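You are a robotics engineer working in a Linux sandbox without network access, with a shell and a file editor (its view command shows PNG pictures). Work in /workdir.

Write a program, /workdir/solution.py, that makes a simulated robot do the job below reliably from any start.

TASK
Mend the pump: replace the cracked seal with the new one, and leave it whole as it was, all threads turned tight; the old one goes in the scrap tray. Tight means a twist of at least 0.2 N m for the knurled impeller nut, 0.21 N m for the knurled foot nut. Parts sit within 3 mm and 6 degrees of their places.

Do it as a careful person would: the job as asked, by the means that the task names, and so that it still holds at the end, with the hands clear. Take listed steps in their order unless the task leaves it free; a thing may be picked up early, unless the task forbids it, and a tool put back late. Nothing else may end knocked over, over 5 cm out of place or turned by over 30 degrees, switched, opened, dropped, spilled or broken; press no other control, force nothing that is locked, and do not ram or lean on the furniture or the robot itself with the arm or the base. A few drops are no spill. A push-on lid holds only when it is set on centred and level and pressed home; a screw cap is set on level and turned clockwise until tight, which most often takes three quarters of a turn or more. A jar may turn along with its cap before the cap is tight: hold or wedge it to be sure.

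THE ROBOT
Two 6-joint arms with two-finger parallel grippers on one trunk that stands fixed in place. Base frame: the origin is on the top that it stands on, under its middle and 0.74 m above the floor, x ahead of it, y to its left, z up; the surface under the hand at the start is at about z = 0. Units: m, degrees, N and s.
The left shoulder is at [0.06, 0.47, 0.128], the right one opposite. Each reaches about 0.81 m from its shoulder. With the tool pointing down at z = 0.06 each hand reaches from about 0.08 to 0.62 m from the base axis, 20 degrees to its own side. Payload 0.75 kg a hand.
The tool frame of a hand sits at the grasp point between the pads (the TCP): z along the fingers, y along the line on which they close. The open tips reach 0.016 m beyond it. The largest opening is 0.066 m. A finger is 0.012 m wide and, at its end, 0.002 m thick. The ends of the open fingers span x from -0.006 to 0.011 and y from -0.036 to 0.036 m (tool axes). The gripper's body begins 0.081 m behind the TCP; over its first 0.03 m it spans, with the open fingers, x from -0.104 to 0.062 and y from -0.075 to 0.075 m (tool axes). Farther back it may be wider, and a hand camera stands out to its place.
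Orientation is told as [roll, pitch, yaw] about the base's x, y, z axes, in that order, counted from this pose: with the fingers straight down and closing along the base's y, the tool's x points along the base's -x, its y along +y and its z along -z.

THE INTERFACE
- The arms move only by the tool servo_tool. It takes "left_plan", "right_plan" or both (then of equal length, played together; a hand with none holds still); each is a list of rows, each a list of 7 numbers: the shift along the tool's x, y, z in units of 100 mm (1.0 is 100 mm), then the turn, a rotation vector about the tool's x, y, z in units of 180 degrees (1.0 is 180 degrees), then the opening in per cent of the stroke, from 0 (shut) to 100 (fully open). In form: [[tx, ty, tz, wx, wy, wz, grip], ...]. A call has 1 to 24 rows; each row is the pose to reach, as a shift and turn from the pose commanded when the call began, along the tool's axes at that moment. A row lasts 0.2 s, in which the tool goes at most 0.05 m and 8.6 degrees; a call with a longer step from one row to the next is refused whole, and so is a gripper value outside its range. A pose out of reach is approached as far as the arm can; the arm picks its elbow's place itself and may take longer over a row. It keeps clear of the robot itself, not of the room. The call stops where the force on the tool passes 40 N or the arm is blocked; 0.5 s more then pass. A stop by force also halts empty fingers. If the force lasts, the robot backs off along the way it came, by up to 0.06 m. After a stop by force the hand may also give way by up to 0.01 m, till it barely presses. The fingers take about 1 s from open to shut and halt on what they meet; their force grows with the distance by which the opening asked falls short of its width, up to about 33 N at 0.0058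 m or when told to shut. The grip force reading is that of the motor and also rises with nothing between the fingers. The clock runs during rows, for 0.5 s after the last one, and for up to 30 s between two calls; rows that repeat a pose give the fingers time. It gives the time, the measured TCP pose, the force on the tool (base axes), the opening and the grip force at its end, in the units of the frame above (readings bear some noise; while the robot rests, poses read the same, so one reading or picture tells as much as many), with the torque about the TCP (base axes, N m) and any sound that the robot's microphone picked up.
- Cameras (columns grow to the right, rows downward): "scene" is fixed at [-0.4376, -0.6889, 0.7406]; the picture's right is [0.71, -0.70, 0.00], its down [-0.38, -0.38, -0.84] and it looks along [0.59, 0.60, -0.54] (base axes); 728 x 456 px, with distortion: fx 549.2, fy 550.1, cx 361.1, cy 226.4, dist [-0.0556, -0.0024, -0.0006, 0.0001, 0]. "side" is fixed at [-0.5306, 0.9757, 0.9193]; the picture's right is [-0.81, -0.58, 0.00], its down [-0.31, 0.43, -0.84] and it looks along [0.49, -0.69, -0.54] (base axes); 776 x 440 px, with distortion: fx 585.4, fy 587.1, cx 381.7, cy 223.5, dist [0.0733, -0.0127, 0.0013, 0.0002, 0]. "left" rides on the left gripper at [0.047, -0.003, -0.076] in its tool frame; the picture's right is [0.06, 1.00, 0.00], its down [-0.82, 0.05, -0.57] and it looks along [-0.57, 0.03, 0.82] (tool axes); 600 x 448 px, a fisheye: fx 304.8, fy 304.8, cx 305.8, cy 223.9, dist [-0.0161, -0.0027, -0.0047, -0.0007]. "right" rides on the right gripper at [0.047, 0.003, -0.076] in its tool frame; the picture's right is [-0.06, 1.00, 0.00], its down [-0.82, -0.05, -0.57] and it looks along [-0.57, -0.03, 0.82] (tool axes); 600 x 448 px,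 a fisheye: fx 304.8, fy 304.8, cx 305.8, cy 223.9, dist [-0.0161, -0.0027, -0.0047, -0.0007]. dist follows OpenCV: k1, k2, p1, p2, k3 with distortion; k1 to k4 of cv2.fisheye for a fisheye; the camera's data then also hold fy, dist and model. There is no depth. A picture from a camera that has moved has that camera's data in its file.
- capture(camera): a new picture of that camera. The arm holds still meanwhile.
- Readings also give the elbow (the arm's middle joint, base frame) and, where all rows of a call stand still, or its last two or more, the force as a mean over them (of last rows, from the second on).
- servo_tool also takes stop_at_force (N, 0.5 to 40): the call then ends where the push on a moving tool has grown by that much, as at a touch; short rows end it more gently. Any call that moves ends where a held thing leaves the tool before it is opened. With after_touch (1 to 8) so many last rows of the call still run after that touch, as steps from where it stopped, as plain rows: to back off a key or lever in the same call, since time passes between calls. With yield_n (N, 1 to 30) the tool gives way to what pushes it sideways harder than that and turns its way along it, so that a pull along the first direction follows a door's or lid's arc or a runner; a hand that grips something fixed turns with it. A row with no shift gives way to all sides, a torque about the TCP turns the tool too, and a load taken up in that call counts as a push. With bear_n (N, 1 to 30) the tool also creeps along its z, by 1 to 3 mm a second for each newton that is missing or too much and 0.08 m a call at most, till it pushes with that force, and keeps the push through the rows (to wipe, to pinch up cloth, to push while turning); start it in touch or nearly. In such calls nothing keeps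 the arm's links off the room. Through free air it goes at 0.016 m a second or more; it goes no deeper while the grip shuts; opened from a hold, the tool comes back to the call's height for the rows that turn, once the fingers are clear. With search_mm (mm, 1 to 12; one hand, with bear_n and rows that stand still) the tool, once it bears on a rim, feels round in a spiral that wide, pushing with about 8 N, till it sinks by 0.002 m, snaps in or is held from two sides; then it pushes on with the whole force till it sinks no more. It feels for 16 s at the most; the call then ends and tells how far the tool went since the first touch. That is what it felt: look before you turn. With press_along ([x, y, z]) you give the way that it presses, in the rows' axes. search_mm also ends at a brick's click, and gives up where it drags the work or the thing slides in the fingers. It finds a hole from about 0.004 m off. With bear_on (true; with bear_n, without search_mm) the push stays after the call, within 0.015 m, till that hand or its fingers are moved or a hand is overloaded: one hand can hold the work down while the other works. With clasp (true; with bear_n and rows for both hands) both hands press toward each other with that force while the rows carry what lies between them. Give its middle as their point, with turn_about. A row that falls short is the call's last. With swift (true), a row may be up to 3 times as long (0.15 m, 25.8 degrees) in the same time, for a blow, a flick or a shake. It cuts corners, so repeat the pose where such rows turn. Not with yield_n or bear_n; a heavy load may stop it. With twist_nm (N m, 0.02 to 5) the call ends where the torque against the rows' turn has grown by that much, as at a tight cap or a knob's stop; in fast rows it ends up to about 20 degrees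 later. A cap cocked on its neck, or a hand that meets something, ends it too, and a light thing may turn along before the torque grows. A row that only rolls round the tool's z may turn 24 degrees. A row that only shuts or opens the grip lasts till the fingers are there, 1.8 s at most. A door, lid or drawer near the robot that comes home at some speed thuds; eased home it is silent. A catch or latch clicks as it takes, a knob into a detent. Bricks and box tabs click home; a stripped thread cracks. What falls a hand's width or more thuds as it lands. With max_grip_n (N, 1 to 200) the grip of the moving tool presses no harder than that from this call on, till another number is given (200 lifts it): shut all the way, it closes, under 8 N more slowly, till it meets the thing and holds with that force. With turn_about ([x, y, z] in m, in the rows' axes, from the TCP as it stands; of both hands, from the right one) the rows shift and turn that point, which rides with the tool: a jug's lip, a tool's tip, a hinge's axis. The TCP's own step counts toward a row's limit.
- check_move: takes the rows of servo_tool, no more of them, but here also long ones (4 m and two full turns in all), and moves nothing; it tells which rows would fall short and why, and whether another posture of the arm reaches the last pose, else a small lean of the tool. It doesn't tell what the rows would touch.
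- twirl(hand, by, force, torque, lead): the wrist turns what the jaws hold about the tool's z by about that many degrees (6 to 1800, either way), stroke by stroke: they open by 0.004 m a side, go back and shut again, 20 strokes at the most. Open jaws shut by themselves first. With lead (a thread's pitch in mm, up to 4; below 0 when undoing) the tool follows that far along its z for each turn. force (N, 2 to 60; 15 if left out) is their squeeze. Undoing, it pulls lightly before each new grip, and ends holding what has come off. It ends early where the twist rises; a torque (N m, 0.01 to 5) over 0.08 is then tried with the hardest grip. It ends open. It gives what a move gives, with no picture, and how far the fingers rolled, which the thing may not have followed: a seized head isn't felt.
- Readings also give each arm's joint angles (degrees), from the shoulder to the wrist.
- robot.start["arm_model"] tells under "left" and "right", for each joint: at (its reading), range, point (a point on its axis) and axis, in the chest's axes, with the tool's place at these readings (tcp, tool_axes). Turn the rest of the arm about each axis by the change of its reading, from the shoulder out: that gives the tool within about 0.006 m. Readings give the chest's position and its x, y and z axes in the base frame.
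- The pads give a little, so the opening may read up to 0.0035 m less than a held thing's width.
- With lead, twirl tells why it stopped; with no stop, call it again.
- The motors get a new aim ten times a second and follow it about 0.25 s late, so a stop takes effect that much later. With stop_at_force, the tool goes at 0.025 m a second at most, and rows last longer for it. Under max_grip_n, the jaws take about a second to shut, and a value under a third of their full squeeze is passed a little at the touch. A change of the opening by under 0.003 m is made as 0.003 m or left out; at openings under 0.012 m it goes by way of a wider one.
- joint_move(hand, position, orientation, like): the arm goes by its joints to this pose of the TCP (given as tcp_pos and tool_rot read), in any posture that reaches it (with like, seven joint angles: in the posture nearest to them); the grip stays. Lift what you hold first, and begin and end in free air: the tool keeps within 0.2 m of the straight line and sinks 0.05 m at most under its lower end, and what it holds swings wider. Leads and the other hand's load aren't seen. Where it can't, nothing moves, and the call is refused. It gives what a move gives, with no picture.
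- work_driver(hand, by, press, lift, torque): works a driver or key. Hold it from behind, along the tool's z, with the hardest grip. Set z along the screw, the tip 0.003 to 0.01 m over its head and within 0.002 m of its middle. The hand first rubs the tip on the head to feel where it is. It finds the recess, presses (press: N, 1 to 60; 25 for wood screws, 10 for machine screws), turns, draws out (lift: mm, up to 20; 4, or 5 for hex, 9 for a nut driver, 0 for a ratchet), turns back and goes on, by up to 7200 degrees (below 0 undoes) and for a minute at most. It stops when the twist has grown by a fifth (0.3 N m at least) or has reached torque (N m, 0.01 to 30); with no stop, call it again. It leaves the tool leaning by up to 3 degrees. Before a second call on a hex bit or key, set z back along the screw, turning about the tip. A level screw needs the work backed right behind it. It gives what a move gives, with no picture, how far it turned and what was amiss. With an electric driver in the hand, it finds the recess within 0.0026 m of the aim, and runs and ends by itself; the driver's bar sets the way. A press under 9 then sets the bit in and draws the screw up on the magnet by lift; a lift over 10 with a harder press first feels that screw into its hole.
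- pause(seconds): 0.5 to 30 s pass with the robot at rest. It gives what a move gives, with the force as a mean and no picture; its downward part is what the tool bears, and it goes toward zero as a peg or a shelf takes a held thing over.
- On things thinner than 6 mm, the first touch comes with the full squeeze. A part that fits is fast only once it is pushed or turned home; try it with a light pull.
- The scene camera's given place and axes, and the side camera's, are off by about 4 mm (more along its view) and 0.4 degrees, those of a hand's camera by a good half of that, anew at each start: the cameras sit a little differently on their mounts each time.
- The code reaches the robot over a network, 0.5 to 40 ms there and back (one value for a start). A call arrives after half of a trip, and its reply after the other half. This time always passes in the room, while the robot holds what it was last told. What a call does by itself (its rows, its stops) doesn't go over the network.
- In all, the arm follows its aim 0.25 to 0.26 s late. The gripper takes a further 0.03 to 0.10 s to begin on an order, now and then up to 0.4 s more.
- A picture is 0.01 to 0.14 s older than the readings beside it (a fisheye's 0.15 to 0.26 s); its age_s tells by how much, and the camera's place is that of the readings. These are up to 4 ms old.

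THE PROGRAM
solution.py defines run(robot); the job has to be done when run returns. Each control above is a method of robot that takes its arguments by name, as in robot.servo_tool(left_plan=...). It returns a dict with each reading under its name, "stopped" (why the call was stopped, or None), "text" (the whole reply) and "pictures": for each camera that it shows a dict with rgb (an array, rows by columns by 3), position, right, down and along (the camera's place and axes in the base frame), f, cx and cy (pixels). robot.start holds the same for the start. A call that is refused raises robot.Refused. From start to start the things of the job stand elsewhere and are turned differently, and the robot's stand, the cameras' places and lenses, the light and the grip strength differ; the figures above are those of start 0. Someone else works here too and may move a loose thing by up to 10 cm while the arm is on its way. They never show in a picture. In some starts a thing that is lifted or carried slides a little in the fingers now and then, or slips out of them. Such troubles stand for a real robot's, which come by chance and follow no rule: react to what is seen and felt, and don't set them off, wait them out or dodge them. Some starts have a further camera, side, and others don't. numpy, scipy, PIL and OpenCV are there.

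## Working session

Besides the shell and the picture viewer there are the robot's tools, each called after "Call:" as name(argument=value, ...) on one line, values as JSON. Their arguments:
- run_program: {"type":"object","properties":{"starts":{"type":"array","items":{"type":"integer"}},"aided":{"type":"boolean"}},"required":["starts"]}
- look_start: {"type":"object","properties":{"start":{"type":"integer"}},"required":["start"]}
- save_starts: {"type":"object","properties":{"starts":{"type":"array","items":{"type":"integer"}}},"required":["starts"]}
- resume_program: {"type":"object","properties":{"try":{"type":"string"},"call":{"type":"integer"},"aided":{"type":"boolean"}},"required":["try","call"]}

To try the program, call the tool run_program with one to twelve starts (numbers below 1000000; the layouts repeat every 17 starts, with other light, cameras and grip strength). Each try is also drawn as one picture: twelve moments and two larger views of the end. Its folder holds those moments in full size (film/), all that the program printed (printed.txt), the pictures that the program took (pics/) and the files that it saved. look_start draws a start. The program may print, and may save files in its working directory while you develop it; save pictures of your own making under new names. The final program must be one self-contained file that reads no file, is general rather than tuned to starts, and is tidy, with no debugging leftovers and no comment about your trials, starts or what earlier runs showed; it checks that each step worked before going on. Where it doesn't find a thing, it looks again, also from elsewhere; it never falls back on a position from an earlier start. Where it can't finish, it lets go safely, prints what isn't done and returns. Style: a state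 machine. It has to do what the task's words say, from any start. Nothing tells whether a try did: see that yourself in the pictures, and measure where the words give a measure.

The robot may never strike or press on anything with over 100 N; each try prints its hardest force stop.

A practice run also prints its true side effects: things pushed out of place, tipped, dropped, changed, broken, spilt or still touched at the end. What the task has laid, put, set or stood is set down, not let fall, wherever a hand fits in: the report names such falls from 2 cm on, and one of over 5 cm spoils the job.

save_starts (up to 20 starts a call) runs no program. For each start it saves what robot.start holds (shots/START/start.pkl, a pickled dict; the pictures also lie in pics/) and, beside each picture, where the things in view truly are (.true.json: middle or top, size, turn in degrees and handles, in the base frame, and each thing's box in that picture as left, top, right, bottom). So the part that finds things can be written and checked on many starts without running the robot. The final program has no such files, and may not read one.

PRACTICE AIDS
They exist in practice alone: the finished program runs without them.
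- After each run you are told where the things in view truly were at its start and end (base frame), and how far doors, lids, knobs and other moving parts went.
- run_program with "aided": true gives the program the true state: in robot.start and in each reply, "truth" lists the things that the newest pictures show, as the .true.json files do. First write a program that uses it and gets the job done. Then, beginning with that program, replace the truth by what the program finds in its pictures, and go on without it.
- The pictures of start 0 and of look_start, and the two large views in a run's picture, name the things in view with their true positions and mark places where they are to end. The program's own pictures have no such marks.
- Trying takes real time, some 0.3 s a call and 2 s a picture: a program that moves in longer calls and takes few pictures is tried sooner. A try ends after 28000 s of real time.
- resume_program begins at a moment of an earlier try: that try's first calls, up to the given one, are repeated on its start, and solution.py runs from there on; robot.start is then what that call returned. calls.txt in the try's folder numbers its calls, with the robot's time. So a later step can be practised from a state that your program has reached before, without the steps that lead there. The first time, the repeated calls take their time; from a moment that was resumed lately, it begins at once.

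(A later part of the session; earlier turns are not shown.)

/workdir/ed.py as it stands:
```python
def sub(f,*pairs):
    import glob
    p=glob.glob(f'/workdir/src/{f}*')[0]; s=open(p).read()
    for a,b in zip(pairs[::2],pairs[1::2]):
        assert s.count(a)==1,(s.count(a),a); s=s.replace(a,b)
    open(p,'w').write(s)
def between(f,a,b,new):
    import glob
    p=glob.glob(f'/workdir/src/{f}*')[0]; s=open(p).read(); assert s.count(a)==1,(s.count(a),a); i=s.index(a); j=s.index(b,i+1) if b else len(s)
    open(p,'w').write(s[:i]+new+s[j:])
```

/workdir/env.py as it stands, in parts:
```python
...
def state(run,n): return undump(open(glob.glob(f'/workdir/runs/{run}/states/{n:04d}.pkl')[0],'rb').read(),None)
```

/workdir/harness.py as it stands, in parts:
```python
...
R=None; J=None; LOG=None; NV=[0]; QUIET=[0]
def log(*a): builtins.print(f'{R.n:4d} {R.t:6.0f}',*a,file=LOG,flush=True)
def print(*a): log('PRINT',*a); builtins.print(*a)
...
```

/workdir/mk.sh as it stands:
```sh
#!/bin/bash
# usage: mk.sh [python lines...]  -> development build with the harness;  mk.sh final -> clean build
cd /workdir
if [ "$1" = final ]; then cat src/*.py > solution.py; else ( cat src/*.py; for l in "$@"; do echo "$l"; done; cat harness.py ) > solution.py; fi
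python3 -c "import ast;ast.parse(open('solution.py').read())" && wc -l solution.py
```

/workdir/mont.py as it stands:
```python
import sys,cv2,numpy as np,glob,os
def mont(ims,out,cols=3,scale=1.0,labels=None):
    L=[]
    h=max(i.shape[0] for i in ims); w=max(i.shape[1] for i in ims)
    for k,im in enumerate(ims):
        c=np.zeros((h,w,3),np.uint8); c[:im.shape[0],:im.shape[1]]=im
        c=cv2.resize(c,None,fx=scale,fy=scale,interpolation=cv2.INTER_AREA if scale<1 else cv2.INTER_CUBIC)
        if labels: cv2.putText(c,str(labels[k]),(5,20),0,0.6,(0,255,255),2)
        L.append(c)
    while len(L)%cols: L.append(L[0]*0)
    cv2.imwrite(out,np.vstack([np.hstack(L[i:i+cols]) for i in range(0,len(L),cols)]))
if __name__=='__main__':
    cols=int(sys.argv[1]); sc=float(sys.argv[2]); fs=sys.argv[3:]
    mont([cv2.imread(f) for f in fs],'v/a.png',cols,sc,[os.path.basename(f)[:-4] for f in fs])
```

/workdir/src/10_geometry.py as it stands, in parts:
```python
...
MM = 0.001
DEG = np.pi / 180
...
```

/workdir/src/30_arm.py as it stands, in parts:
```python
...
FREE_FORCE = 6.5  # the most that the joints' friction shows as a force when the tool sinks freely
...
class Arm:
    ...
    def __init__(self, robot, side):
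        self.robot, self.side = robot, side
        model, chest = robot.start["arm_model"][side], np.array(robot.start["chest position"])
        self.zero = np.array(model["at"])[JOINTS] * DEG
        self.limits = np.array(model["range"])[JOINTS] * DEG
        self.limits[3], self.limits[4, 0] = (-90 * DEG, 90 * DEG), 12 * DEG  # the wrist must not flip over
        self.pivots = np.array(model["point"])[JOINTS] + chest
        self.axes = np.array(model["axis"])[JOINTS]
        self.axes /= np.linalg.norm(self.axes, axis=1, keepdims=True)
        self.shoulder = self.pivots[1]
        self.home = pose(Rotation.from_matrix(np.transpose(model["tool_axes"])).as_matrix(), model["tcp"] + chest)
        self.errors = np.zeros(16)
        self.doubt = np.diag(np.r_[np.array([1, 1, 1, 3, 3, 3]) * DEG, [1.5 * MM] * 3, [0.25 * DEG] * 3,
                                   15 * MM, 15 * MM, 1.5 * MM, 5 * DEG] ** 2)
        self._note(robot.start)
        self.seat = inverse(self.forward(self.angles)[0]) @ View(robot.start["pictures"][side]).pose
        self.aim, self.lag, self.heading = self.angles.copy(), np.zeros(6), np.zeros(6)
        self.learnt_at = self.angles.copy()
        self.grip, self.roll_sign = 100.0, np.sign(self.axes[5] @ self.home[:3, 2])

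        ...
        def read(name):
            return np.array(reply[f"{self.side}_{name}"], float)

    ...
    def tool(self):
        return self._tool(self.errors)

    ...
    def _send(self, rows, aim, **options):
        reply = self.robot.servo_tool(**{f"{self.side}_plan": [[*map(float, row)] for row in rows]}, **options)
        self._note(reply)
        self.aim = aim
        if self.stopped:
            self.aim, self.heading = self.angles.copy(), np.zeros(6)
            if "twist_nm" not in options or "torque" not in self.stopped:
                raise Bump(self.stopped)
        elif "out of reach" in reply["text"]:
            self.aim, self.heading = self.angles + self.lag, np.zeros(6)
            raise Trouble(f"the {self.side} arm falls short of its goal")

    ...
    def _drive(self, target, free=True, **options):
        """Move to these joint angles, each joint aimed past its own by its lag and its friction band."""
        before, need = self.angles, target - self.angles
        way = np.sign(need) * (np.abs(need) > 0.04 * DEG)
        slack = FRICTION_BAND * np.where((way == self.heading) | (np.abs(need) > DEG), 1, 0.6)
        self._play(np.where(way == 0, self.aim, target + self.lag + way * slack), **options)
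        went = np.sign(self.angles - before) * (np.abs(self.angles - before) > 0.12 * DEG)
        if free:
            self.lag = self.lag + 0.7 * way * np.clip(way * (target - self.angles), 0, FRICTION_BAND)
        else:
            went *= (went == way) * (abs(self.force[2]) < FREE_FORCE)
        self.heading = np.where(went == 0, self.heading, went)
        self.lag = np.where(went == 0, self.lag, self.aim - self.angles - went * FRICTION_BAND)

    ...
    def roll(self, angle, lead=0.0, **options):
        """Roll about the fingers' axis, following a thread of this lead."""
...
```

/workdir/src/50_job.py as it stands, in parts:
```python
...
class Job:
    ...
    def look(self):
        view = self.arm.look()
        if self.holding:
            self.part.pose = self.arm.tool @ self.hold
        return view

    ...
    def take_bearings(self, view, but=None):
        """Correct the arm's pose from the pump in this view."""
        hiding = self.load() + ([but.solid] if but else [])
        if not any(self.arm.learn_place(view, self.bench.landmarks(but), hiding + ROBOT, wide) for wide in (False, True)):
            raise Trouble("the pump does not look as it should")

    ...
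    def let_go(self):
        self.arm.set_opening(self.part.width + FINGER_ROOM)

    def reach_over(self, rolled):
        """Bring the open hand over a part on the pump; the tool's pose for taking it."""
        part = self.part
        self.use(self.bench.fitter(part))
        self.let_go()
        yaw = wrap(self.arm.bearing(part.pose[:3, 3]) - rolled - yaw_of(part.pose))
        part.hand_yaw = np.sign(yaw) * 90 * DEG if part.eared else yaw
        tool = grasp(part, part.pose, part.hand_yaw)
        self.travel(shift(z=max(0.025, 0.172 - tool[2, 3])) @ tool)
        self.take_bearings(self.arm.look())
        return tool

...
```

```bash
cd /workdir && awk '$1<=1075' runs/033_start1001/log.txt | cut -c1-150 | grep -v "fit \['STRAINER'\]" | head -90
```

```text
 990      0 == SEARCH strainer [0s]
 994   1322   look left [141. 109. 229.] rolled 1 tilt 0
 998   1330   look left [162. 100. 232.] rolled 94 tilt 0
 998   1330 == LIFT_OFF strainer [21s]
1002   1337   look left [148.  98. 196.] rolled 15 tilt 0
1002   1337     fit ['BODY'] sup 0.59/0.58 n 398 -0.0 -0.8 0.6 -0.1 -0.1 -0.2
1002   1337     fit ['BODY'] sup 0.59/0.58 n 398 -0.0 -0.8 0.6 -0.1 -0.1 -0.2
1002   1337 PRINT lift_off: the pump does not look as it should
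1002   1337 == RECOVER strainer [32s]
1004   1341     push 0.0 -0.1 -0.3 0.3 0.1 0.1 z 224.7 F [-0.2  1.  -7.1]
1004   1341 == LIFT_OFF strainer [35s]
1008   1344   look left [150.  99. 195.] rolled 15 tilt 0
1008   1344     fit ['BODY'] sup 0.58/0.57 n 400 0.1 -0.7 0.5 -0.1 -0.1 -0.1
1008   1344     fit ['BODY'] sup 0.58/0.57 n 400 0.1 -0.7 0.5 -0.1 -0.1 -0.1
1008   1344 PRINT lift_off: the pump does not look as it should
1008   1344 == RECOVER strainer [42s]
1010   1347     push 0.9 -0.9 -0.8 0.0 0.0 0.2 z 224.2 F [-0.2 -0.6 -5.7]
1010   1347 == LIFT_OFF strainer [45s]
1014   1350   look left [151. 100. 195.] rolled 15 tilt 0
1014   1350     fit ['BODY'] sup 0.56/0.53 n 411 -0.2 -0.7 0.5 -0.1 -0.1 -0.2
1014   1350     fit ['BODY'] sup 0.56/0.53 n 411 -0.2 -0.7 0.5 -0.1 -0.1 -0.2
1014   1350 PRINT lift_off: the pump does not look as it should
1014   1350 == RECOVER strainer [52s]
1016   1354     push -0.5 -0.7 -2.6 0.2 -0.2 -0.2 z 221.8 F [ 0.1 -1.5 -6.1]
1016   1354 == LIFT_OFF strainer [55s]
1020   1357   look left [150.  99. 196.] rolled 15 tilt 0
1020   1357     fit ['BODY'] sup 0.61/0.56 n 402 -0.1 -0.6 0.6 -0.1 -0.1 -0.2
1025   1361    !! servo_tool stopped in row 2 (left hand): the force on the tool passed its limit at 50 N (the readings are from after the stop); the 
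1025   1361 PRINT lift_off: stopped in row 2 (left hand): the force on the tool passed its limit at 50 N (the readings are from after the stop); the c
1025   1361 == RECOVER strainer [75s]
1027   1363     push 0.8 -3.7 -30.1 3.4 0.8 0.2 z 178.4 F [-3.2 10.8 -5. ]
1027   1363 == LIFT_OFF strainer [79s]
1031   1366   look left [153.  94. 178.] rolled 16 tilt 3
1031   1366     fit ['BODY'] sup 0.57/0.53 n 356 0.1 -0.1 0.0 0.0 -0.0 -0.0
1031   1366     fit ['BODY'] sup 0.57/0.53 n 356 0.1 -0.1 0.0 0.0 -0.0 -0.0
1031   1366 PRINT lift_off: the pump does not look as it should
1031   1366 == RECOVER strainer [91s]
1033   1370     push 4.9 3.0 -7.7 1.3 0.2 -0.3 z 199.7 F [-1.2  5.5 -6.3]
1033   1370 == LIFT_OFF strainer [101s]
1037   1372   look left [154.  99. 187.] rolled 16 tilt 1
1037   1372     fit ['BODY'] sup 0.63/0.61 n 394 0.1 -0.0 0.1 0.0 -0.0 -0.0
1042   1377     settle 2.4 -0.2 7.8 -1.2 -0.5 0.3
1043   1379     shut w 30.5 z 178.4 grip 32.1 [-0.4 10.8 17.4]
1044   1380     push -1.4 0.7 -16.2 2.6 0.6 0.9 z 191.1 F [-1.1  9.6 -6.7]
1044   1380 == FIT strainer [124s]
1047   1381   look left [142.  93. 199.] rolled 13 tilt 1
1047   1381     hold [ 3.9  0.  53.2] tilt 1.3
1047   1381     fit ['BODY'] sup 0.78/0.73 n 82 -0.0 0.3 -0.1 0.1 -0.0 0.0
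1049   1383     settle -0.0 0.7 -0.3 0.4 -0.1 -0.1
1051   1384   look left [145.  94. 206.] rolled 14 tilt 1
1051   1384     hold [ 3.9  0.  53.2] tilt 1.3
1051   1384     fit ['BODY'] sup 0.74/0.66 n 74 0.0 -0.1 -0.0 -0.0 0.0 0.0
1054   1387     settle 0.1 0.1 0.5 0.0 -0.2 0.3
1055   1388     push 0.4 -0.7 0.6 -0.3 0.1 -0.2 z 199.3 F [ 0.  -2.   3.7]
1056   1389     push 0.8 0.4 1.6 0.0 -0.1 0.4 z 198.1 F [ 0.7 -1.8  4.8]
1057   1390     push -1.3 0.4 -0.6 -0.0 -0.2 -0.3 z 193.7 F [ 1.2 -2.3  4.4]
1058   1391     push -0.4 0.3 1.5 -0.1 -0.1 -0.2 z 193.6 F [-0.3 -2.9  5. ]
1059   1392     push -0.1 -0.2 3.0 -0.3 -0.1 -0.2 z 193.0 F [-0.3 -4.6  7. ]
1060   1393     push -0.1 -0.2 2.0 -0.3 -0.1 -0.2 z 192.8 F [ 1.  -3.8  6.9]
1061   1394     push 0.0 0.1 2.4 -0.3 -0.1 -0.2 z 191.0 F [-1.1 -4.3  8.1]
1062   1395     push -0.1 0.3 2.6 -0.2 -0.1 -0.3 z 188.9 F [-0.5 -4.4  7.3]
1063   1396     push 0.2 0.4 2.7 -0.3 -0.1 -0.2 z 186.8 F [-0.6 -2.9  6.9]
1064   1397     push 0.3 0.4 4.8 -0.3 -0.1 -0.2 z 186.7 F [ 1.3 -5.4 12.9]
1064   1397 == CHECK strainer [152s]
1066   1399     push -0.1 0.3 -1.3 0.3 0.0 -0.0 z 215.6 F [ 1.1  0.3 -7.4]
1068   1400   look left [146.  94. 217.] rolled 14 tilt 1
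1068   1400     fit ['BODY'] sup 0.71/0.65 n 156 0.1 0.2 -0.1 -0.0 0.0 0.0
1068   1400 PRINT check: the strainer does not sit in its place
1068   1400 == RECOVER strainer [156s]
1070   1402     push -0.2 1.7 0.4 0.2 -0.0 0.0 z 247.3 F [-1.9  6.5 -7.1]
1070   1402 == LIFT_OFF strainer [157s]
1074   1405   look left [148.  93. 215.] rolled 12 tilt 0
1074   1405     fit ['BODY'] sup 0.68/0.64 n 275 -0.1 0.1 0.1 0.0 0.0 0.0
1075   1406     settle 0.3 0.2 -0.7 0.5 0.0 0.3
```

```bash
cd /workdir && awk '$1>=700 && $1<=735' runs/032_start1012/log.txt | cut -c1-170; sed -n 712,720p runs/032_start1012/calls.txt | cut -c1-600
```

```text
 702    965     settle -0.1 -0.1 1.1 0.3 0.3 0.2
 703    967     shut w 24.9 z 158.0 grip 32.6 [-1.   6.5  0.5]
 704    970     roll 320 -> 159 T 0.03 w 24.9 [147.2   4.  157.3] [ 0.6 -0.8 -0.1]
 709    978     settle 0.4 -0.4 -0.1 -0.0 0.0 0.1
 710    979     shut w 24.9 z 156.2 grip 33.3 [ 1.8 -6.   0.5]
 711    983     roll 320 -> 160 T 0.01 w 24.9 [147.4   3.1 154.9] [  2.6 -10.9   1.8]
 713    988     settle 0.4 -0.1 0.4 -0.0 -0.1 -0.0
 714    989     shut w 24.9 z 155.6 grip 33.3 [  3.7 -13.5   0.9]
 715    992    !! servo_tool stopped in row 14 (left hand): the torque grew by the amount asked; the commanded pose is now the measured one
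 715    992     roll 320 -> 102 T -0.07 w 24.2 [147.3   3.4 154.7] [ 0.3 -2.4  0.9]
 715    992 == TIGHTEN impeller nut [1204s]
 717    996    !! servo_tool stopped in row 6 (left hand): the force on the tool passed its limit at 62 N (the readings are from after the stop); the commanded pose is no
 717    996 PRINT tighten: stopped in row 6 (left hand): the force on the tool passed its limit at 62 N (the readings are from after the stop); the commanded pose is now 
 717    996 == RECOVER impeller nut [1208s]
 719    997     push -3.4 7.7 -4.7 0.2 0.2 -0.0 z 176.0 F [ 0.6 -1.9 -5. ]
 719    997 == SCREW_DOWN impeller nut [1210s]
 726   1008   look left [149.   6. 175.] rolled -158 tilt 0
 726   1008     fit ['BODY'] sup 0.87/0.83 n 452 0.3 0.1 0.1 -0.1 -0.0 -0.0
 729   1011     settle -0.3 -0.2 -1.2 0.2 -0.5 -0.1
 730   1012     shut w 24.9 z 153.8 grip 32.9 [-1.1 10.4 -1.6]
 731   1013     push 0.1 0.0 2.2 0.0 -0.0 0.0 z 153.8 F [ 1.  -7.2  8.6]
 732   1014     push 0.1 0.1 4.3 -0.3 -0.0 0.1 z 153.7 F [ 2.1 -5.8 12.2]
 733   1016    !! servo_tool stopped in row 5 (left hand): the torque grew by the amount asked; the commanded pose is now the measured one
 733   1016     roll 320 -> -86 T -0.12 w 24.9 [147.7   3.4 153.5] [-0.5  2.6 -0.1]
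 733   1016 == TIGHTEN impeller nut [1233s]
712 984.3 s servo_tool
713 987.7 s servo_tool
714 989.0 s servo_tool
715 992.5 s servo_tool
716 993.9 s servo_tool
717 995.5 s servo_tool
718 996.5 s pause
719 997.4 s servo_tool
720 998.6 s servo_tool
```

```bash
cd /workdir && cat > e1.py <<'EOF'
from ed import *
sub('30','''        if free:
            self.lag =''','''        if free and self.force[2] < 2 * FREE_FORCE:
            self.lag =''')
sub('50','''        self.take_bearings(self.arm.look())
        return tool''','''        self.take_bearings(self.arm.look(), but=None if part.home else part)
        return tool''')
EOF
python3 e1.py; ./mk.sh "RESUME=('032_start1001',990)"
```

```text
2076 solution.py
```

Call:
resume_program(try="runs/032_start1001", call=990, aided=true)

```text
start 1001: the program ran to its end; ended at 1624 s after 220 calls; force stops 1, the hardest at 57 N; side effects: none; picture: runs/034_start1001/film.png
truly, at the start (base frame, m): new seal middle [0.006, -0.195, 0.007], turned 39.0 degrees; suction plate middle [0.145, 0.1, 0.134], turned -90.0 degrees; strainer basket middle [0.145, 0.1, 0.15], turned -90.0 degrees; stud spacer middle [0.145, 0.166, 0.137], turned -90.0 degrees; stud spacer middle [0.145, 0.034, 0.137], turned -90.0 degrees; knurled foot nut middle [0.145, 0.166, 0.161], turned -90.0 degrees; knurled foot nut middle [0.145, 0.034, 0.161], turned -90.0 degrees; scrap tray top [0.175, -0.111, 0.008], turned 70.0 degrees; drainage pump leaflet middle [0.381, 0.384, 0.133], turned -69.0 degrees
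truly, at the end (base frame, m): suction plate middle [0.144, 0.099, 0.134], turned -90.0 degrees; strainer basket middle [0.144, 0.1, 0.15], turned -90.0 degrees; stud spacer middle [0.145, 0.166, 0.137], turned -88.0 degrees; stud spacer middle [0.144, 0.033, 0.137], turned -83.0 degrees; knurled foot nut middle [0.145, 0.166, 0.161], turned -54.0 degrees; knurled foot nut middle [0.145, 0.034, 0.161], turned -38.0 degrees; cracked seal middle [0.172, -0.09, 0.015], turned 146.0 degrees; scrap tray top [0.175, -0.111, 0.008], turned 70.0 degrees; drainage pump leaflet middle [0.381, 0.384, 0.133], turned -69.0 degrees
tighten: stopped in row 6 (left hand): the force on the tool passed its limit at 57 N (the readings are from after the stop); the commanded pose is now the measured one
foot nut: tightened to 0.42 N m
foot nut: tightened to 0.40 N m
UNDONE 0 troubles 1 t 1624 real 493
```

```bash
cd /workdir && awk '$1<=1035' runs/034_start1001/log.txt | cut -c1-150 | grep -v "fit \['STRAINER'\]" | head -50; ./mk.sh "RESUME=('032_start1003',138)"
```

```text
 990      0 == SEARCH strainer [0s]
 994   1322   look left [141. 109. 229.] rolled 1 tilt 0
 998   1330   look left [162. 100. 231.] rolled 94 tilt 0
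 998   1330 == LIFT_OFF strainer [20s]
1002   1337   look left [148.  94. 201.] rolled 15 tilt 8
1002   1337     fit ['BODY'] sup 0.67/0.63 n 263 0.1 -0.5 0.3 -0.0 -0.1 -0.1
1007   1342     settle 0.9 0.6 0.5 0.3 -1.2 0.0
1008   1343     shut w 30.2 z 176.8 grip 33.3 [-1.9  1.9  0. ]
1009   1344     push 2.9 -0.3 -1.7 0.4 0.1 0.2 z 197.4 F [-0.9  2.1 -6.5]
1009   1344 == FIT strainer [44s]
1012   1346   look left [146.  93. 205.] rolled 13 tilt 2
1012   1346     hold [ 4.4 -0.3 42.8] tilt 0.9
1012   1346     fit ['BODY'] sup 1.00/1.00 n 63 0.0 0.0 -0.3 0.0 -0.0 0.0
1015   1349     settle 0.3 -0.1 -0.7 -0.1 0.7 0.2
1017   1350   look left [145.  91. 195.] rolled 23 tilt 1
1017   1350     hold [ 4.4 -0.3 42.8] tilt 0.8
1017   1350     fit ['BODY'] sup 0.85/0.78 n 62 0.1 -0.0 0.0 -0.0 -0.0 0.0
1022   1355     settle 0.4 0.7 -1.2 0.2 -0.8 0.1
1023   1356     push 0.2 -0.3 0.9 0.0 -0.0 -0.0 z 187.4 F [-0.8 -0.8  4. ]
1024   1357     push 0.5 -0.7 -0.9 -0.3 0.2 0.1 z 183.5 F [ 0.7 -4.9  4.6]
1025   1358     push 0.4 -0.7 0.8 -0.3 -0.1 -0.0 z 182.9 F [ 0.7 -3.8  4.3]
1026   1359     push 0.4 -0.7 0.9 -0.3 -0.2 -0.1 z 180.9 F [ 0.  -2.6  3.6]
1027   1360     push -0.6 -0.4 1.2 -0.2 0.1 0.1 z 179.9 F [ 0.  -2.7  3.2]
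1028   1361     push 0.0 0.7 1.6 0.1 -0.3 -0.2 z 178.1 F [ 0.8 -2.   4. ]
1029   1362     push -0.4 0.9 1.4 0.1 0.0 -0.1 z 175.7 F [ 0.7 -3.1  4.9]
1030   1363     push -0.4 1.0 0.2 -0.0 -0.0 0.1 z 172.3 F [-0.1 -2.9  4.1]
1031   1364     push 0.1 0.0 2.2 -0.3 -0.0 -0.0 z 172.2 F [ 0.1 -2.3  6.7]
1032   1364     push 0.2 -0.1 4.3 -0.4 -0.0 -0.0 z 172.1 F [ 0.6 -2.2 11. ]
1032   1364 == CHECK strainer [84s]
1034   1367     push -0.0 -0.2 0.7 -0.0 0.0 -0.2 z 202.7 F [-1.   0.3 -6.4]
2076 solution.py
```

Call:
resume_program(try="runs/032_start1003", call=138, aided=true)

```text
start 1003: the program ran to its end; ended at 1169 s after 379 calls; force stops 0; side effects: none; picture: runs/035_start1003/film.png
truly, at the start (base frame, m): new seal middle [0.129, -0.019, 0.007], turned -75.0 degrees; suction plate middle [0.095, 0.1, 0.134], turned -90.0 degrees; strainer basket middle [0.095, 0.1, 0.15], turned -90.0 degrees; stud spacer middle [0.095, 0.034, 0.137], turned -90.0 degrees; knurled foot nut middle [0.095, 0.166, 0.161], turned -90.0 degrees; knurled foot nut middle [0.095, 0.034, 0.161], turned -90.0 degrees; scrap tray top [0.06, -0.172, 0.008], turned 178.0 degrees; drainage pump leaflet middle [0.334, 0.3, 0.133], turned -96.0 degrees
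truly, at the end (base frame, m): new seal middle [0.129, -0.019, 0.007], turned -75.0 degrees; suction plate middle [0.095, 0.1, 0.134], turned -90.0 degrees; strainer basket middle [0.095, 0.1, 0.15], turned -90.0 degrees; stud spacer middle [0.095, 0.166, 0.137], turned -90.0 degrees; stud spacer middle [0.095, 0.034, 0.137], turned -90.0 degrees; knurled foot nut middle [0.095, 0.166, 0.161], turned -90.0 degrees; knurled foot nut middle [0.177, 0.117, 0.014], turned -171.0 degrees; scrap tray top [0.06, -0.172, 0.008], turned 178.0 degrees; drainage pump leaflet middle [0.334, 0.3, 0.133], turned -96.0 degrees
fetch: no hand gets at the foot nut
fetch: no hand gets at the foot nut
fetch: no hand gets at the foot nut
search: the foot nut is nowhere to be seen
UNDONE 3 troubles 3 t 1169 real 1327
```

```bash
cd /workdir && grep -n -B14 -A14 "tighten: stopped" runs/034_start1001/log.txt | cut -c1-170; grep -h -B1 "== TIGHTEN" runs/03[0-4]*/log.txt | grep roll | awk '{print $6}' | sort -n | tr '\n' ' '
```

```text
105-1086   1437     shut w 25.9 z 181.7 grip 32.8 [-1.  -0.8  1.5]
106-1087   1440     roll 320 -> 160 T 0.07 w 25.9 [145.4 161.6 180.8] [-0.2 -1.2 -0.5]
107-1089   1445     settle 0.6 -0.7 0.2 -0.3 -0.2 -0.0
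108-1090   1446     shut w 26.5 z 180.5 grip 32.7 [-0.3 -0.9  1.5]
109-1091   1449     roll 320 -> 160 T 0.02 w 26.5 [146.  161.  179.3] [-0.4  0.7 -0.6]
110-1095   1456     settle 0.2 -0.2 0.1 -0.2 0.1 0.1
111-1096   1457     shut w 26.5 z 179.2 grip 32.5 [ 1.2 -2.   0.1]
112-1097   1460     roll 320 -> 160 T 0.04 w 26.5 [145.5 161.7 178.3] [ 0.3 -3.5  1.2]
113-1099   1465     settle 0.0 0.6 0.3 0.2 0.4 -0.0
114-1100   1466     shut w 25.9 z 178.3 grip 33.1 [ 0.   1.2 -0.9]
115-1101   1470    !! servo_tool stopped in row 14 (left hand): the torque grew by the amount asked; the commanded pose is now the measured one
116-1101   1470     roll 320 -> 105 T -0.33 w 25.9 [145.1 161.9 177.6] [ 1.5 -2.4  0.2]
117-1101   1470 == TIGHTEN foot nut [254s]
118-1103   1474    !! servo_tool stopped in row 6 (left hand): the force on the tool passed its limit at 57 N (the readings are from after the stop); the commanded pose i
119:1103   1474 PRINT tighten: stopped in row 6 (left hand): the force on the tool passed its limit at 57 N (the readings are from after the stop); the commanded pose is 
120-1103   1474 == RECOVER foot nut [260s]
121-1105   1475     push 2.8 -8.0 1.4 -1.0 -0.2 -3.0 z 208.1 F [-2.7  6.6 -6.1]
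122-1105   1475 == SCREW_DOWN foot nut [262s]
123-1112   1485   look left [144. 162. 202.] rolled -159 tilt 0
124-1112   1485     fit ['BODY'] sup 0.93/0.86 n 165 -0.1 0.0 -0.1 -0.0 -0.0 -0.0
125-1114   1487     settle 0.8 -0.0 -1.1 0.0 0.4 0.1
126-1115   1488     shut w 26.2 z 175.9 grip 33.1 [-0.9  2.   0.1]
127-1116   1489     push -0.0 -0.0 2.2 0.0 0.0 -0.0 z 175.9 F [ 0.3 -1.9  9.2]
128-1117   1490     push 0.0 -0.0 4.4 -0.2 0.0 0.1 z 175.9 F [ 0.1 -1.3 14.9]
129-1118   1491    !! servo_tool stopped in row 2 (left hand): the torque grew by the amount asked; the commanded pose is now the measured one
130-1118   1491     roll 320 -> -153 T -0.49 w 25.9 [145.3 161.8 175.7] [ 2.4 -0.5 -0.1]
131-1118   1491 == TIGHTEN foot nut [286s]
132-1122   1496     twist 0.03
133-1126   1500     settle -0.4 -1.2 0.8 -0.4 0.1 0.3
-153 -126 -108 -86 -71 -53 -7 17 85 93 96 97 97 97 98 98 98 99 99 99 99 99 100 100 101 101 101 101 101 101 102 102 102 102 102 102 103 104 104 105 105 105 105 106 106 106 107 107 108 108 109 109 109 110 111 111 111 111 113 113 116 119 121 126 136 
```

```bash
cd /workdir && sed -n '1099,1106p' runs/034_start1001/calls.txt; head -3 runs/034_start1001/calls.txt; wc -l runs/034_start1001/calls.txt; ls runs/034_start1001/states | tr '\n' ' '; cat > x6.py <<'EOF'
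a=J.arm
def show(tag): log(tag,'ang',np.round(a.angles/DEG,1),'aim',np.round(a.aim/DEG,1),'lag',np.round(a.lag/DEG,2),np.round(a.tool[:3,3]/MM,1),a.force,a.torque,a.opening)
show('start'); J.let_go(); show('open'); log(R.last['text'][:900])
try: a.roll(-40*DEG-a.rolled)
except Bump as e: log('BUMP',e)
show('rolled'); log(R.last['text'][:1500])
a.look()
EOF
./mk.sh "RESUME=('034_start1001',1101)" "EXP='x6.py'"
```

```text
1099 1465.2 s servo_tool
1100 1466.5 s servo_tool
1101 1470.5 s servo_tool
1102 1471.8 s servo_tool
1103 1473.5 s servo_tool
1104 1474.5 s pause
1105 1475.4 s servo_tool
1106 1476.5 s servo_tool
1 0.2 s capture
2 0.2 s capture
3 2.2 s servo_tool
1210 runs/034_start1001/calls.txt
0990.pkl 0998.pkl 1009.pkl 1032.pkl 1036.pkl 1053.pkl 1071.pkl 1101.pkl 1103.pkl 1105.pkl 1118.pkl 1128.pkl 1132.pkl 1146.pkl 1162.pkl 1194.pkl 1204.pkl 1208.pkl 2077 solution.py
```

Call:
resume_program(try="runs/034_start1001", call=1101, aided=true)

```text
start 1001: the program ran to its end; ended at 1475 s after 4 calls; force stops 1, the hardest at 57 N; side effects: none; picture: runs/036_start1001/film.png
truly, at the start (base frame, m): new seal middle [0.006, -0.195, 0.007], turned 39.0 degrees; suction plate middle [0.145, 0.1, 0.134], turned -90.0 degrees; strainer basket middle [0.145, 0.1, 0.15], turned -90.0 degrees; stud spacer middle [0.145, 0.166, 0.137], turned -90.0 degrees; stud spacer middle [0.145, 0.034, 0.137], turned -90.0 degrees; knurled foot nut middle [0.145, 0.166, 0.161], turned -90.0 degrees; knurled foot nut middle [0.145, 0.034, 0.161], turned -90.0 degrees; scrap tray top [0.175, -0.111, 0.008], turned 70.0 degrees; drainage pump leaflet middle [0.381, 0.384, 0.133], turned -69.0 degrees
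truly, at the end (base frame, m): suction plate middle [0.144, 0.099, 0.134], turned -90.0 degrees; strainer basket middle [0.144, 0.1, 0.15], turned -90.0 degrees; stud spacer middle [0.145, 0.166, 0.137], turned -88.0 degrees; stud spacer middle [0.144, 0.033, 0.137], turned -83.0 degrees; knurled foot nut middle [0.145, 0.166, 0.161], turned -42.0 degrees; knurled foot nut middle [0.02, 0.204, 0.013], turned 165.0 degrees; cracked seal middle [0.172, -0.09, 0.015], turned 146.0 degrees; scrap tray top [0.175, -0.111, 0.008], turned 70.0 degrees; drainage pump leaflet middle [0.381, 0.384, 0.133], turned -69.0 degrees; scrap tray middle [0.175, -0.111, 0.022], turned 70.0 degrees
```

```bash
cd /workdir && cat runs/036_start1001/log.txt | cut -c1-250 | grep -v truth
```

```text
1101      0 start ang [  75.2   -6.7  107.8   -3.2   79.5 -105.1] aim [  75.2   -6.7  107.8   -3.2   79.5 -105.1] lag [-1.54  1.25 -1.11 -0.33 -0.52 -2.81] [145.1 161.9 177.6] [ 1.5 -2.4  0.2] [ 0.02  0.15 -0.33] 0.0259
1102   1472 open ang [  73.5   -5.8  107.1   -3.2   79.3 -105.4] aim [  73.6   -5.5  106.7   -3.5   79.  -107.9] lag [-1.54  1.25 -1.11 -0.33 -0.52 -2.81] [155.5 160.4 176.1] [-2.8  7.9 -1.8] [0.31 0.15 0.07] 0.04
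1102   1472 t: 1471.9
left_tcp_pos: [0.1619, 0.1654, 0.1742]
left_tool_rot: [-1.5, 2.8, -179.5]
left_contact_force: [-2.8, 7.9, -1.8]
left_mean force: [-2.64, 8.61, -2.84]
left_torque: [0.31, 0.15, 0.07]
left_grip_width: 0.04
left_grasp_force: 0.0
left_joint angles: [73.5, -5.7, 0.0, 107.1, -3.2, 79.4, -105.4]
left_elbow: [0.068, 0.4419, 0.432]
right_tcp_pos: [0.297, -0.4648, 0.3299]
right_tool_rot: [-0.3, 0.5, -2.8]
right_contact_force: [-0.6, 0.2, -0.4]
right_mean force: [0.32, 0.08, -0.25]
right_torque: [0.01, 0.01, -0.04]
right_grip_width: 0.0429
right_grasp_force: 0.1
right_joint angles: [1.5, -19.5, 0.0, 90.3, -0.2, 109.8, 4.1]
right_elbow: [0.016, -0.471, 0.4311]
left joints allow a turn about the tool's z of: [70.0, -280.0]
chest position: [0.0001, -0.0001, 0.1281]
chest axes: [[1.0, 0.0, 0.0], [0.0, 1.0, 0.0], [0.0, 0.0, 1.0]]
1103   1474    !! servo_tool stopped in row 6 (left hand): the force on the tool passed its limit at 57 N (the readings are from after the stop); the commanded pose is now the measured one
1103   1474 BUMP stopped in row 6 (left hand): the force on the tool passed its limit at 57 N (the readings are from after the stop); the commanded pose is now the measured one
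1103   1474 rolled ang [ 72.3  -6.5 108.   -4.5  83.1 -21.2] aim [ 72.3  -6.5 108.   -4.5  83.1 -21.2] lag [-1.54  1.25 -1.11 -0.33 -0.52 -2.81] [160.7 180.5 176.3] [-1.8  3.7 -0.8] [0.33 0.1  0.01] 0.0427
1103   1474 t: 1473.5
left_tcp_pos: [0.1673, 0.1856, 0.1747]
left_tool_rot: [2.5, 5.8, -94.0]
left_contact_force: [-1.8, 3.7, -0.8]
left_torque: [0.33, 0.1, 0.01]
left_grip_width: 0.0427
left_grasp_force: 0.1
left_joint angles: [72.2, -6.5, 0.0, 108.0, -4.5, 83.0, -21.2]
left_elbow: [0.0681, 0.4459, 0.4329]
right_tcp_pos: [0.297, -0.4648, 0.3299]
right_tool_rot: [-0.3, 0.5, -2.8]
right_contact_force: [-0.7, -0.1, -0.4]
right_torque: [-0.01, -0.04, 0.0]
right_grip_width: 0.0429
right_grasp_force: 0.0
right_joint angles: [1.5, -19.5, 0.0, 90.3, -0.2, 109.8, 4.1]
right_elbow: [0.016, -0.471, 0.4311]
left joints allow a turn about the tool's z of: [150.0, -190.0]
chest position: [0.0001, -0.0002, 0.1281]
chest axes: [[1.0, -0.0001, 0.0], [0.0001, 1.0, 0.0], [0.0, 0.0, 1.0]]
stops so far: 1, the hardest at 57 N
stopped in row 6 (left hand): the force on the tool passed its limit at 57 N (the readings are from after the stop); the commanded pose is now the measured one
1105   1475   look left [162. 180. 176.] rolled 21 tilt 4
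```

```bash
cd /workdir && cat > z7.py <<'EOF'
exec(open('env.py').read())
for d in sorted(glob.glob('runs/03[012]_*')):
    run=os.path.basename(d); L=[]
    for l in open(d+'/log.txt'):
        if '== TIGHTEN' in l:
            try: j=state(run,int(l.split()[0]))
            except Exception as e: continue
            L.append(j.arm.side[0]+str(np.round(j.arm.lag/DEG,1)).replace('  ',' '))
    print(run,*L[:4])
EOF
python3 z7.py
```

```text
030_start85 l[-0.1 -0.4 0. -0.3 -0. -0.3] l[-0.4 0.  0.1 -0. -0.3 -3.4] l[ 0.7 -0.7 -0.2 -0.2 0.1 -1.5]
030_start86 l[-0.1 -1.1 0.  0.7 -0.1 -0.1] l[-0.  0.2 -0.4 0.  0.1 -0.8] r[-0.6 -0.3 -0.8 0.2 -0. -0.9]
030_start87 l[-0.1 -0.4 -0.3 0.3 0.1 -0.2] l[-0.3 -0.1 -0.1 0.1 -0.1 -2. ] r[-0.2 -0.4 -0.  0.1 -0.1 -0.4]
030_start88 l[-0.1 0. -0.1 -0.  0.1 -0.2] l[-0.1 0.1 -0.1 -0.4 0.1 -1.1] r[-0.7 -0.2 -0.9 0.8 0.6 -0.6]
030_start89 l[ 0. -0.6 -0.1 0.7 0.2 -0. ] l[-0.4 -0.2 0.1 -0.3 0.2 -0.7] r[-0.7 -0.5 -0.4 0.8 0.1 -0.6]
030_start91 l[-0.1 -0.4 -0.3 0.5 0.5 -0.2] l[-0. -0. -0.6 -0.5 0.6 -0.7] l[ 0.5 -0.7 -0.4 0.3 -0.3 -1.8]
031_start100 l[-0. -0.4 -0.3 0.3 0.3 -0.1] l[-0.3 -0. -0.2 0.2 0.1 -1.4] l[ 0.6 -1.  0.6 -0.3 -0.5 -1. ]
031_start101 l[-0.2 -0. -0.7 0.6 0.4 -0.6] l[-0.3 0. -0.5 0.2 0.4 -1.6] r[ 0.1 -0.3 -0.7 0.4 0.4 0.3]
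031_start102
031_start90 l[-0.3 -0.7 -0.5 0.5 0.2 -0.2] l[-0.3 -0.2 -0.2 -0.  0.2 -1.4] l[ 0.9 -0.8 1. -0.2 -0.5 -2. ]
031_start92 l[ 0. -0.1 -0.2 0.6 0.2 -0.2] l[-0.1 -0.1 0. -0.4 -0.2 -1.3] l[ 0.3 -0.6 0.4 0.2 -0.4 -1.3]
031_start93 l[-0.3 -0.4 -0.1 0.5 0.2 -0.2] l[-0.7 -0. -0.1 -0.2 -0. -1.3] l[ 0.7 -1.  0.5 -0.2 -0.4 -1.6]
031_start94 l[ 0.1 -0.6 0.3 0.8 -0.3 -0.4] l[-0.3 -0.3 -0. -0.2 -0.1 -1.8] r[-0.6 0.1 -1.1 0.1 0.7 -0.3]
031_start95 l[-0.4 -0.7 -0.5 0.4 0.7 -0.6] l[-0.2 0.1 -0.3 -0.3 0.1 -1. ] l[ 0.6 -0.5 0.2 0.2 -0.1 -1.4]
031_start96 l[-0. -0.6 0.2 0.2 -0.1 0.1] l[-0.6 0. -0.5 -0.1 0.1 -2.9] r[-0.2 -0.5 -0.9 0.9 1. -0.1]
031_start97 l[-0.1 -1. -0.2 0.6 -0.1 -0.4] l[-0.6 -0.3 0.1 -0.3 -0.5 -1.1] r[-0.8 -0.8 -0.3 0.9 -0.1 -0.6]
031_start98 l[-0.2 -0.1 -0.  0.6 0.4 -0.4] l[-0.3 0. -0.4 -0.  0.2 -1. ] l[ 0.7 -1.  0.6 0. -0.4 -2.1]
031_start99
032_start1001 l[-0.5 0.6 1.  1. -0.2 -0.9]
032_start1002
032_start1003
032_start1004
032_start1005 l[-0.2 0.1 0.6 0.9 -0.1 -0.7] l[-0.5 -0.1 0.2 -0.3 -0.2 -0.9] r[-0.2 1.2 -1.1 0.5 0.7 -0.6]
032_start1006
032_start1007
032_start1008 l[-0.1 -1.2 1.  1.1 0.4 -0.5] l[-0.2 0.1 -0.5 0.2 0.5 -0.6] l[ 0.8 -0.7 0.4 -0.4 -0.3 -0.7]
032_start1009
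032_start1010
032_start1011 l[-0.3 -0.6 -0.3 0.6 0.2 -0.5]
032_start1012 l[ 1. -2.  2.8 1. -1. -0.2] l[-0.2 -0.2 -0.4 -0.2 0.2 -0.2] l[-0.2 -0.5 1.5 -0. -1.1 -1. ] r[ 0. -0.7 -0.5 0.9 0.3 -0.4]
```

```bash
cd /workdir && cat > e1.py <<'EOF'
from ed import *
sub('30','''            self.aim, self.heading = self.angles.copy(), np.zeros(6)
            if "twist_nm"''','''            self.aim, self.lag, self.heading = self.angles.copy(), np.zeros(6), np.zeros(6)
            if "twist_nm"''')
EOF
python3 e1.py; ./mk.sh "RESUME=('034_start1001',1071)"
```

```text
2076 solution.py
```

Call:
resume_program(try="runs/034_start1001", call=1071, aided=true)

```text
start 1001: the program ran to its end; ended at 1605 s after 120 calls; force stops 0; side effects: none; picture: runs/037_start1001/film.png
truly, at the start (base frame, m): new seal middle [0.006, -0.195, 0.007], turned 39.0 degrees; suction plate middle [0.145, 0.1, 0.134], turned -90.0 degrees; strainer basket middle [0.145, 0.1, 0.15], turned -90.0 degrees; stud spacer middle [0.145, 0.166, 0.137], turned -90.0 degrees; stud spacer middle [0.145, 0.034, 0.137], turned -90.0 degrees; knurled foot nut middle [0.145, 0.166, 0.161], turned -90.0 degrees; knurled foot nut middle [0.145, 0.034, 0.161], turned -90.0 degrees; scrap tray top [0.175, -0.111, 0.008], turned 70.0 degrees; drainage pump leaflet middle [0.381, 0.384, 0.133], turned -69.0 degrees
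truly, at the end (base frame, m): suction plate middle [0.144, 0.099, 0.134], turned -90.0 degrees; strainer basket middle [0.144, 0.1, 0.15], turned -90.0 degrees; stud spacer middle [0.145, 0.166, 0.137], turned -88.0 degrees; stud spacer middle [0.144, 0.033, 0.137], turned -83.0 degrees; knurled foot nut middle [0.145, 0.166, 0.161], turned -42.0 degrees; knurled foot nut middle [0.145, 0.034, 0.161], turned -42.0 degrees; cracked seal middle [0.172, -0.09, 0.015], turned 146.0 degrees; scrap tray top [0.175, -0.111, 0.008], turned 70.0 degrees; drainage pump leaflet middle [0.381, 0.384, 0.133], turned -69.0 degrees
foot nut: tightened to 0.39 N m
foot nut: tightened to 0.37 N m
UNDONE 0 troubles 0 t 1605 real 139
```

```bash
cd /workdir && grep -A16 "== TIGHTEN" runs/037_start1001/log.txt | cut -c1-150; awk 'length>120 {print FILENAME": "FNR": "length}' src/*.py; python3 -m pyflakes solution.py 2>&1 | head; python3 -m pycodestyle --version
```

```text
1102   1474 == TIGHTEN foot nut [47s]
1106   1480     twist 0.00
1108   1481     settle 0.1 1.0 -1.0 -0.0 -0.3 0.3
1109   1483     shut w 26.5 z 176.2 grip 33.2 [-1.4  4.9 -1. ]
1110   1483     roll 3 -> -31 T 0.39 w 26.5 [146.6 160.9 176.2] [-1.9 -1.5  0.6]
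1110   1483 PRINT foot nut: tightened to 0.39 N m
1110   1483 == CHECK foot nut [53s]
1112   1486     push 0.8 -0.6 -0.4 -0.0 0.1 0.2 z 206.3 F [-0.2 -0.2 -6.6]
1114   1487   look left [148. 160. 207.] rolled -31 tilt 0
1114   1487     fit ['BODY'] sup 0.84/0.81 n 296 0.2 0.2 0.1 0.0 0.0 -0.1
1114   1487     fit ['FOOT_NUT'] sup 0.68/0.64 n 127 0.1 0.1 -0.6 -0.1 -0.0 0.0
1114   1487 == FETCH foot nut [56s]
1120   1494   look left [ 21. 198.  78.] rolled 5 tilt 0
1120   1494     fit ['FOOT_NUT'] sup 0.76/0.74 n 126 -0.1 0.5 -0.6 0.1 -0.1 -0.0
1123   1496   look left [ 21. 200.  51.] rolled 5 tilt 0
1123   1496     fit ['FOOT_NUT'] sup 0.74/0.72 n 126 -0.3 -0.0 0.2 0.2 -0.1 0.0
1125   1499     settle 0.0 -0.4 -0.8 -0.1 -0.0 -0.2
--
1176   1588 == TIGHTEN foot nut [125s]
1180   1593     twist 0.03
1182   1595     settle 0.5 0.1 -1.6 0.2 -0.0 -0.2
1183   1597     shut w 26.2 z 175.9 grip 32.6 [-1.1  3.2 -0.1]
1184   1597     roll 3 -> -30 T 0.34 w 26.2 [145.5  28.3 175.9] [-0.3 -2.4 -0.2]
1185   1598     roll 3 -> -28 T 0.40 w 26.2 [145.4  28.3 175.8] [0.2 1.1 0.1]
1185   1598 PRINT foot nut: tightened to 0.37 N m
1185   1598 == CHECK foot nut [133s]
1187   1600     push -0.6 0.5 1.0 0.0 0.0 0.2 z 207.1 F [ 0.5  2.1 -6.5]
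1189   1601   look left [144.  28. 208.] rolled -28 tilt 0
1189   1601     fit ['BODY'] sup 0.75/0.72 n 217 0.1 0.4 0.2 -0.0 -0.0 0.0
1189   1601     fit ['FOOT_NUT'] sup 0.80/0.73 n 127 0.0 0.2 -0.4 0.5 0.7 0.0
1189   1601 == WITHDRAW None [137s]
1191   1605 PRINT UNDONE 0 troubles 0 t 1605 real 139
src/40_bench.py: 194: 124
src/40_bench.py: 243: 121
src/40_bench.py: 308: 127
src/50_job.py: 103: 122
python3.13: No module named pyflakes
python3.13: No module named pycodestyle
```

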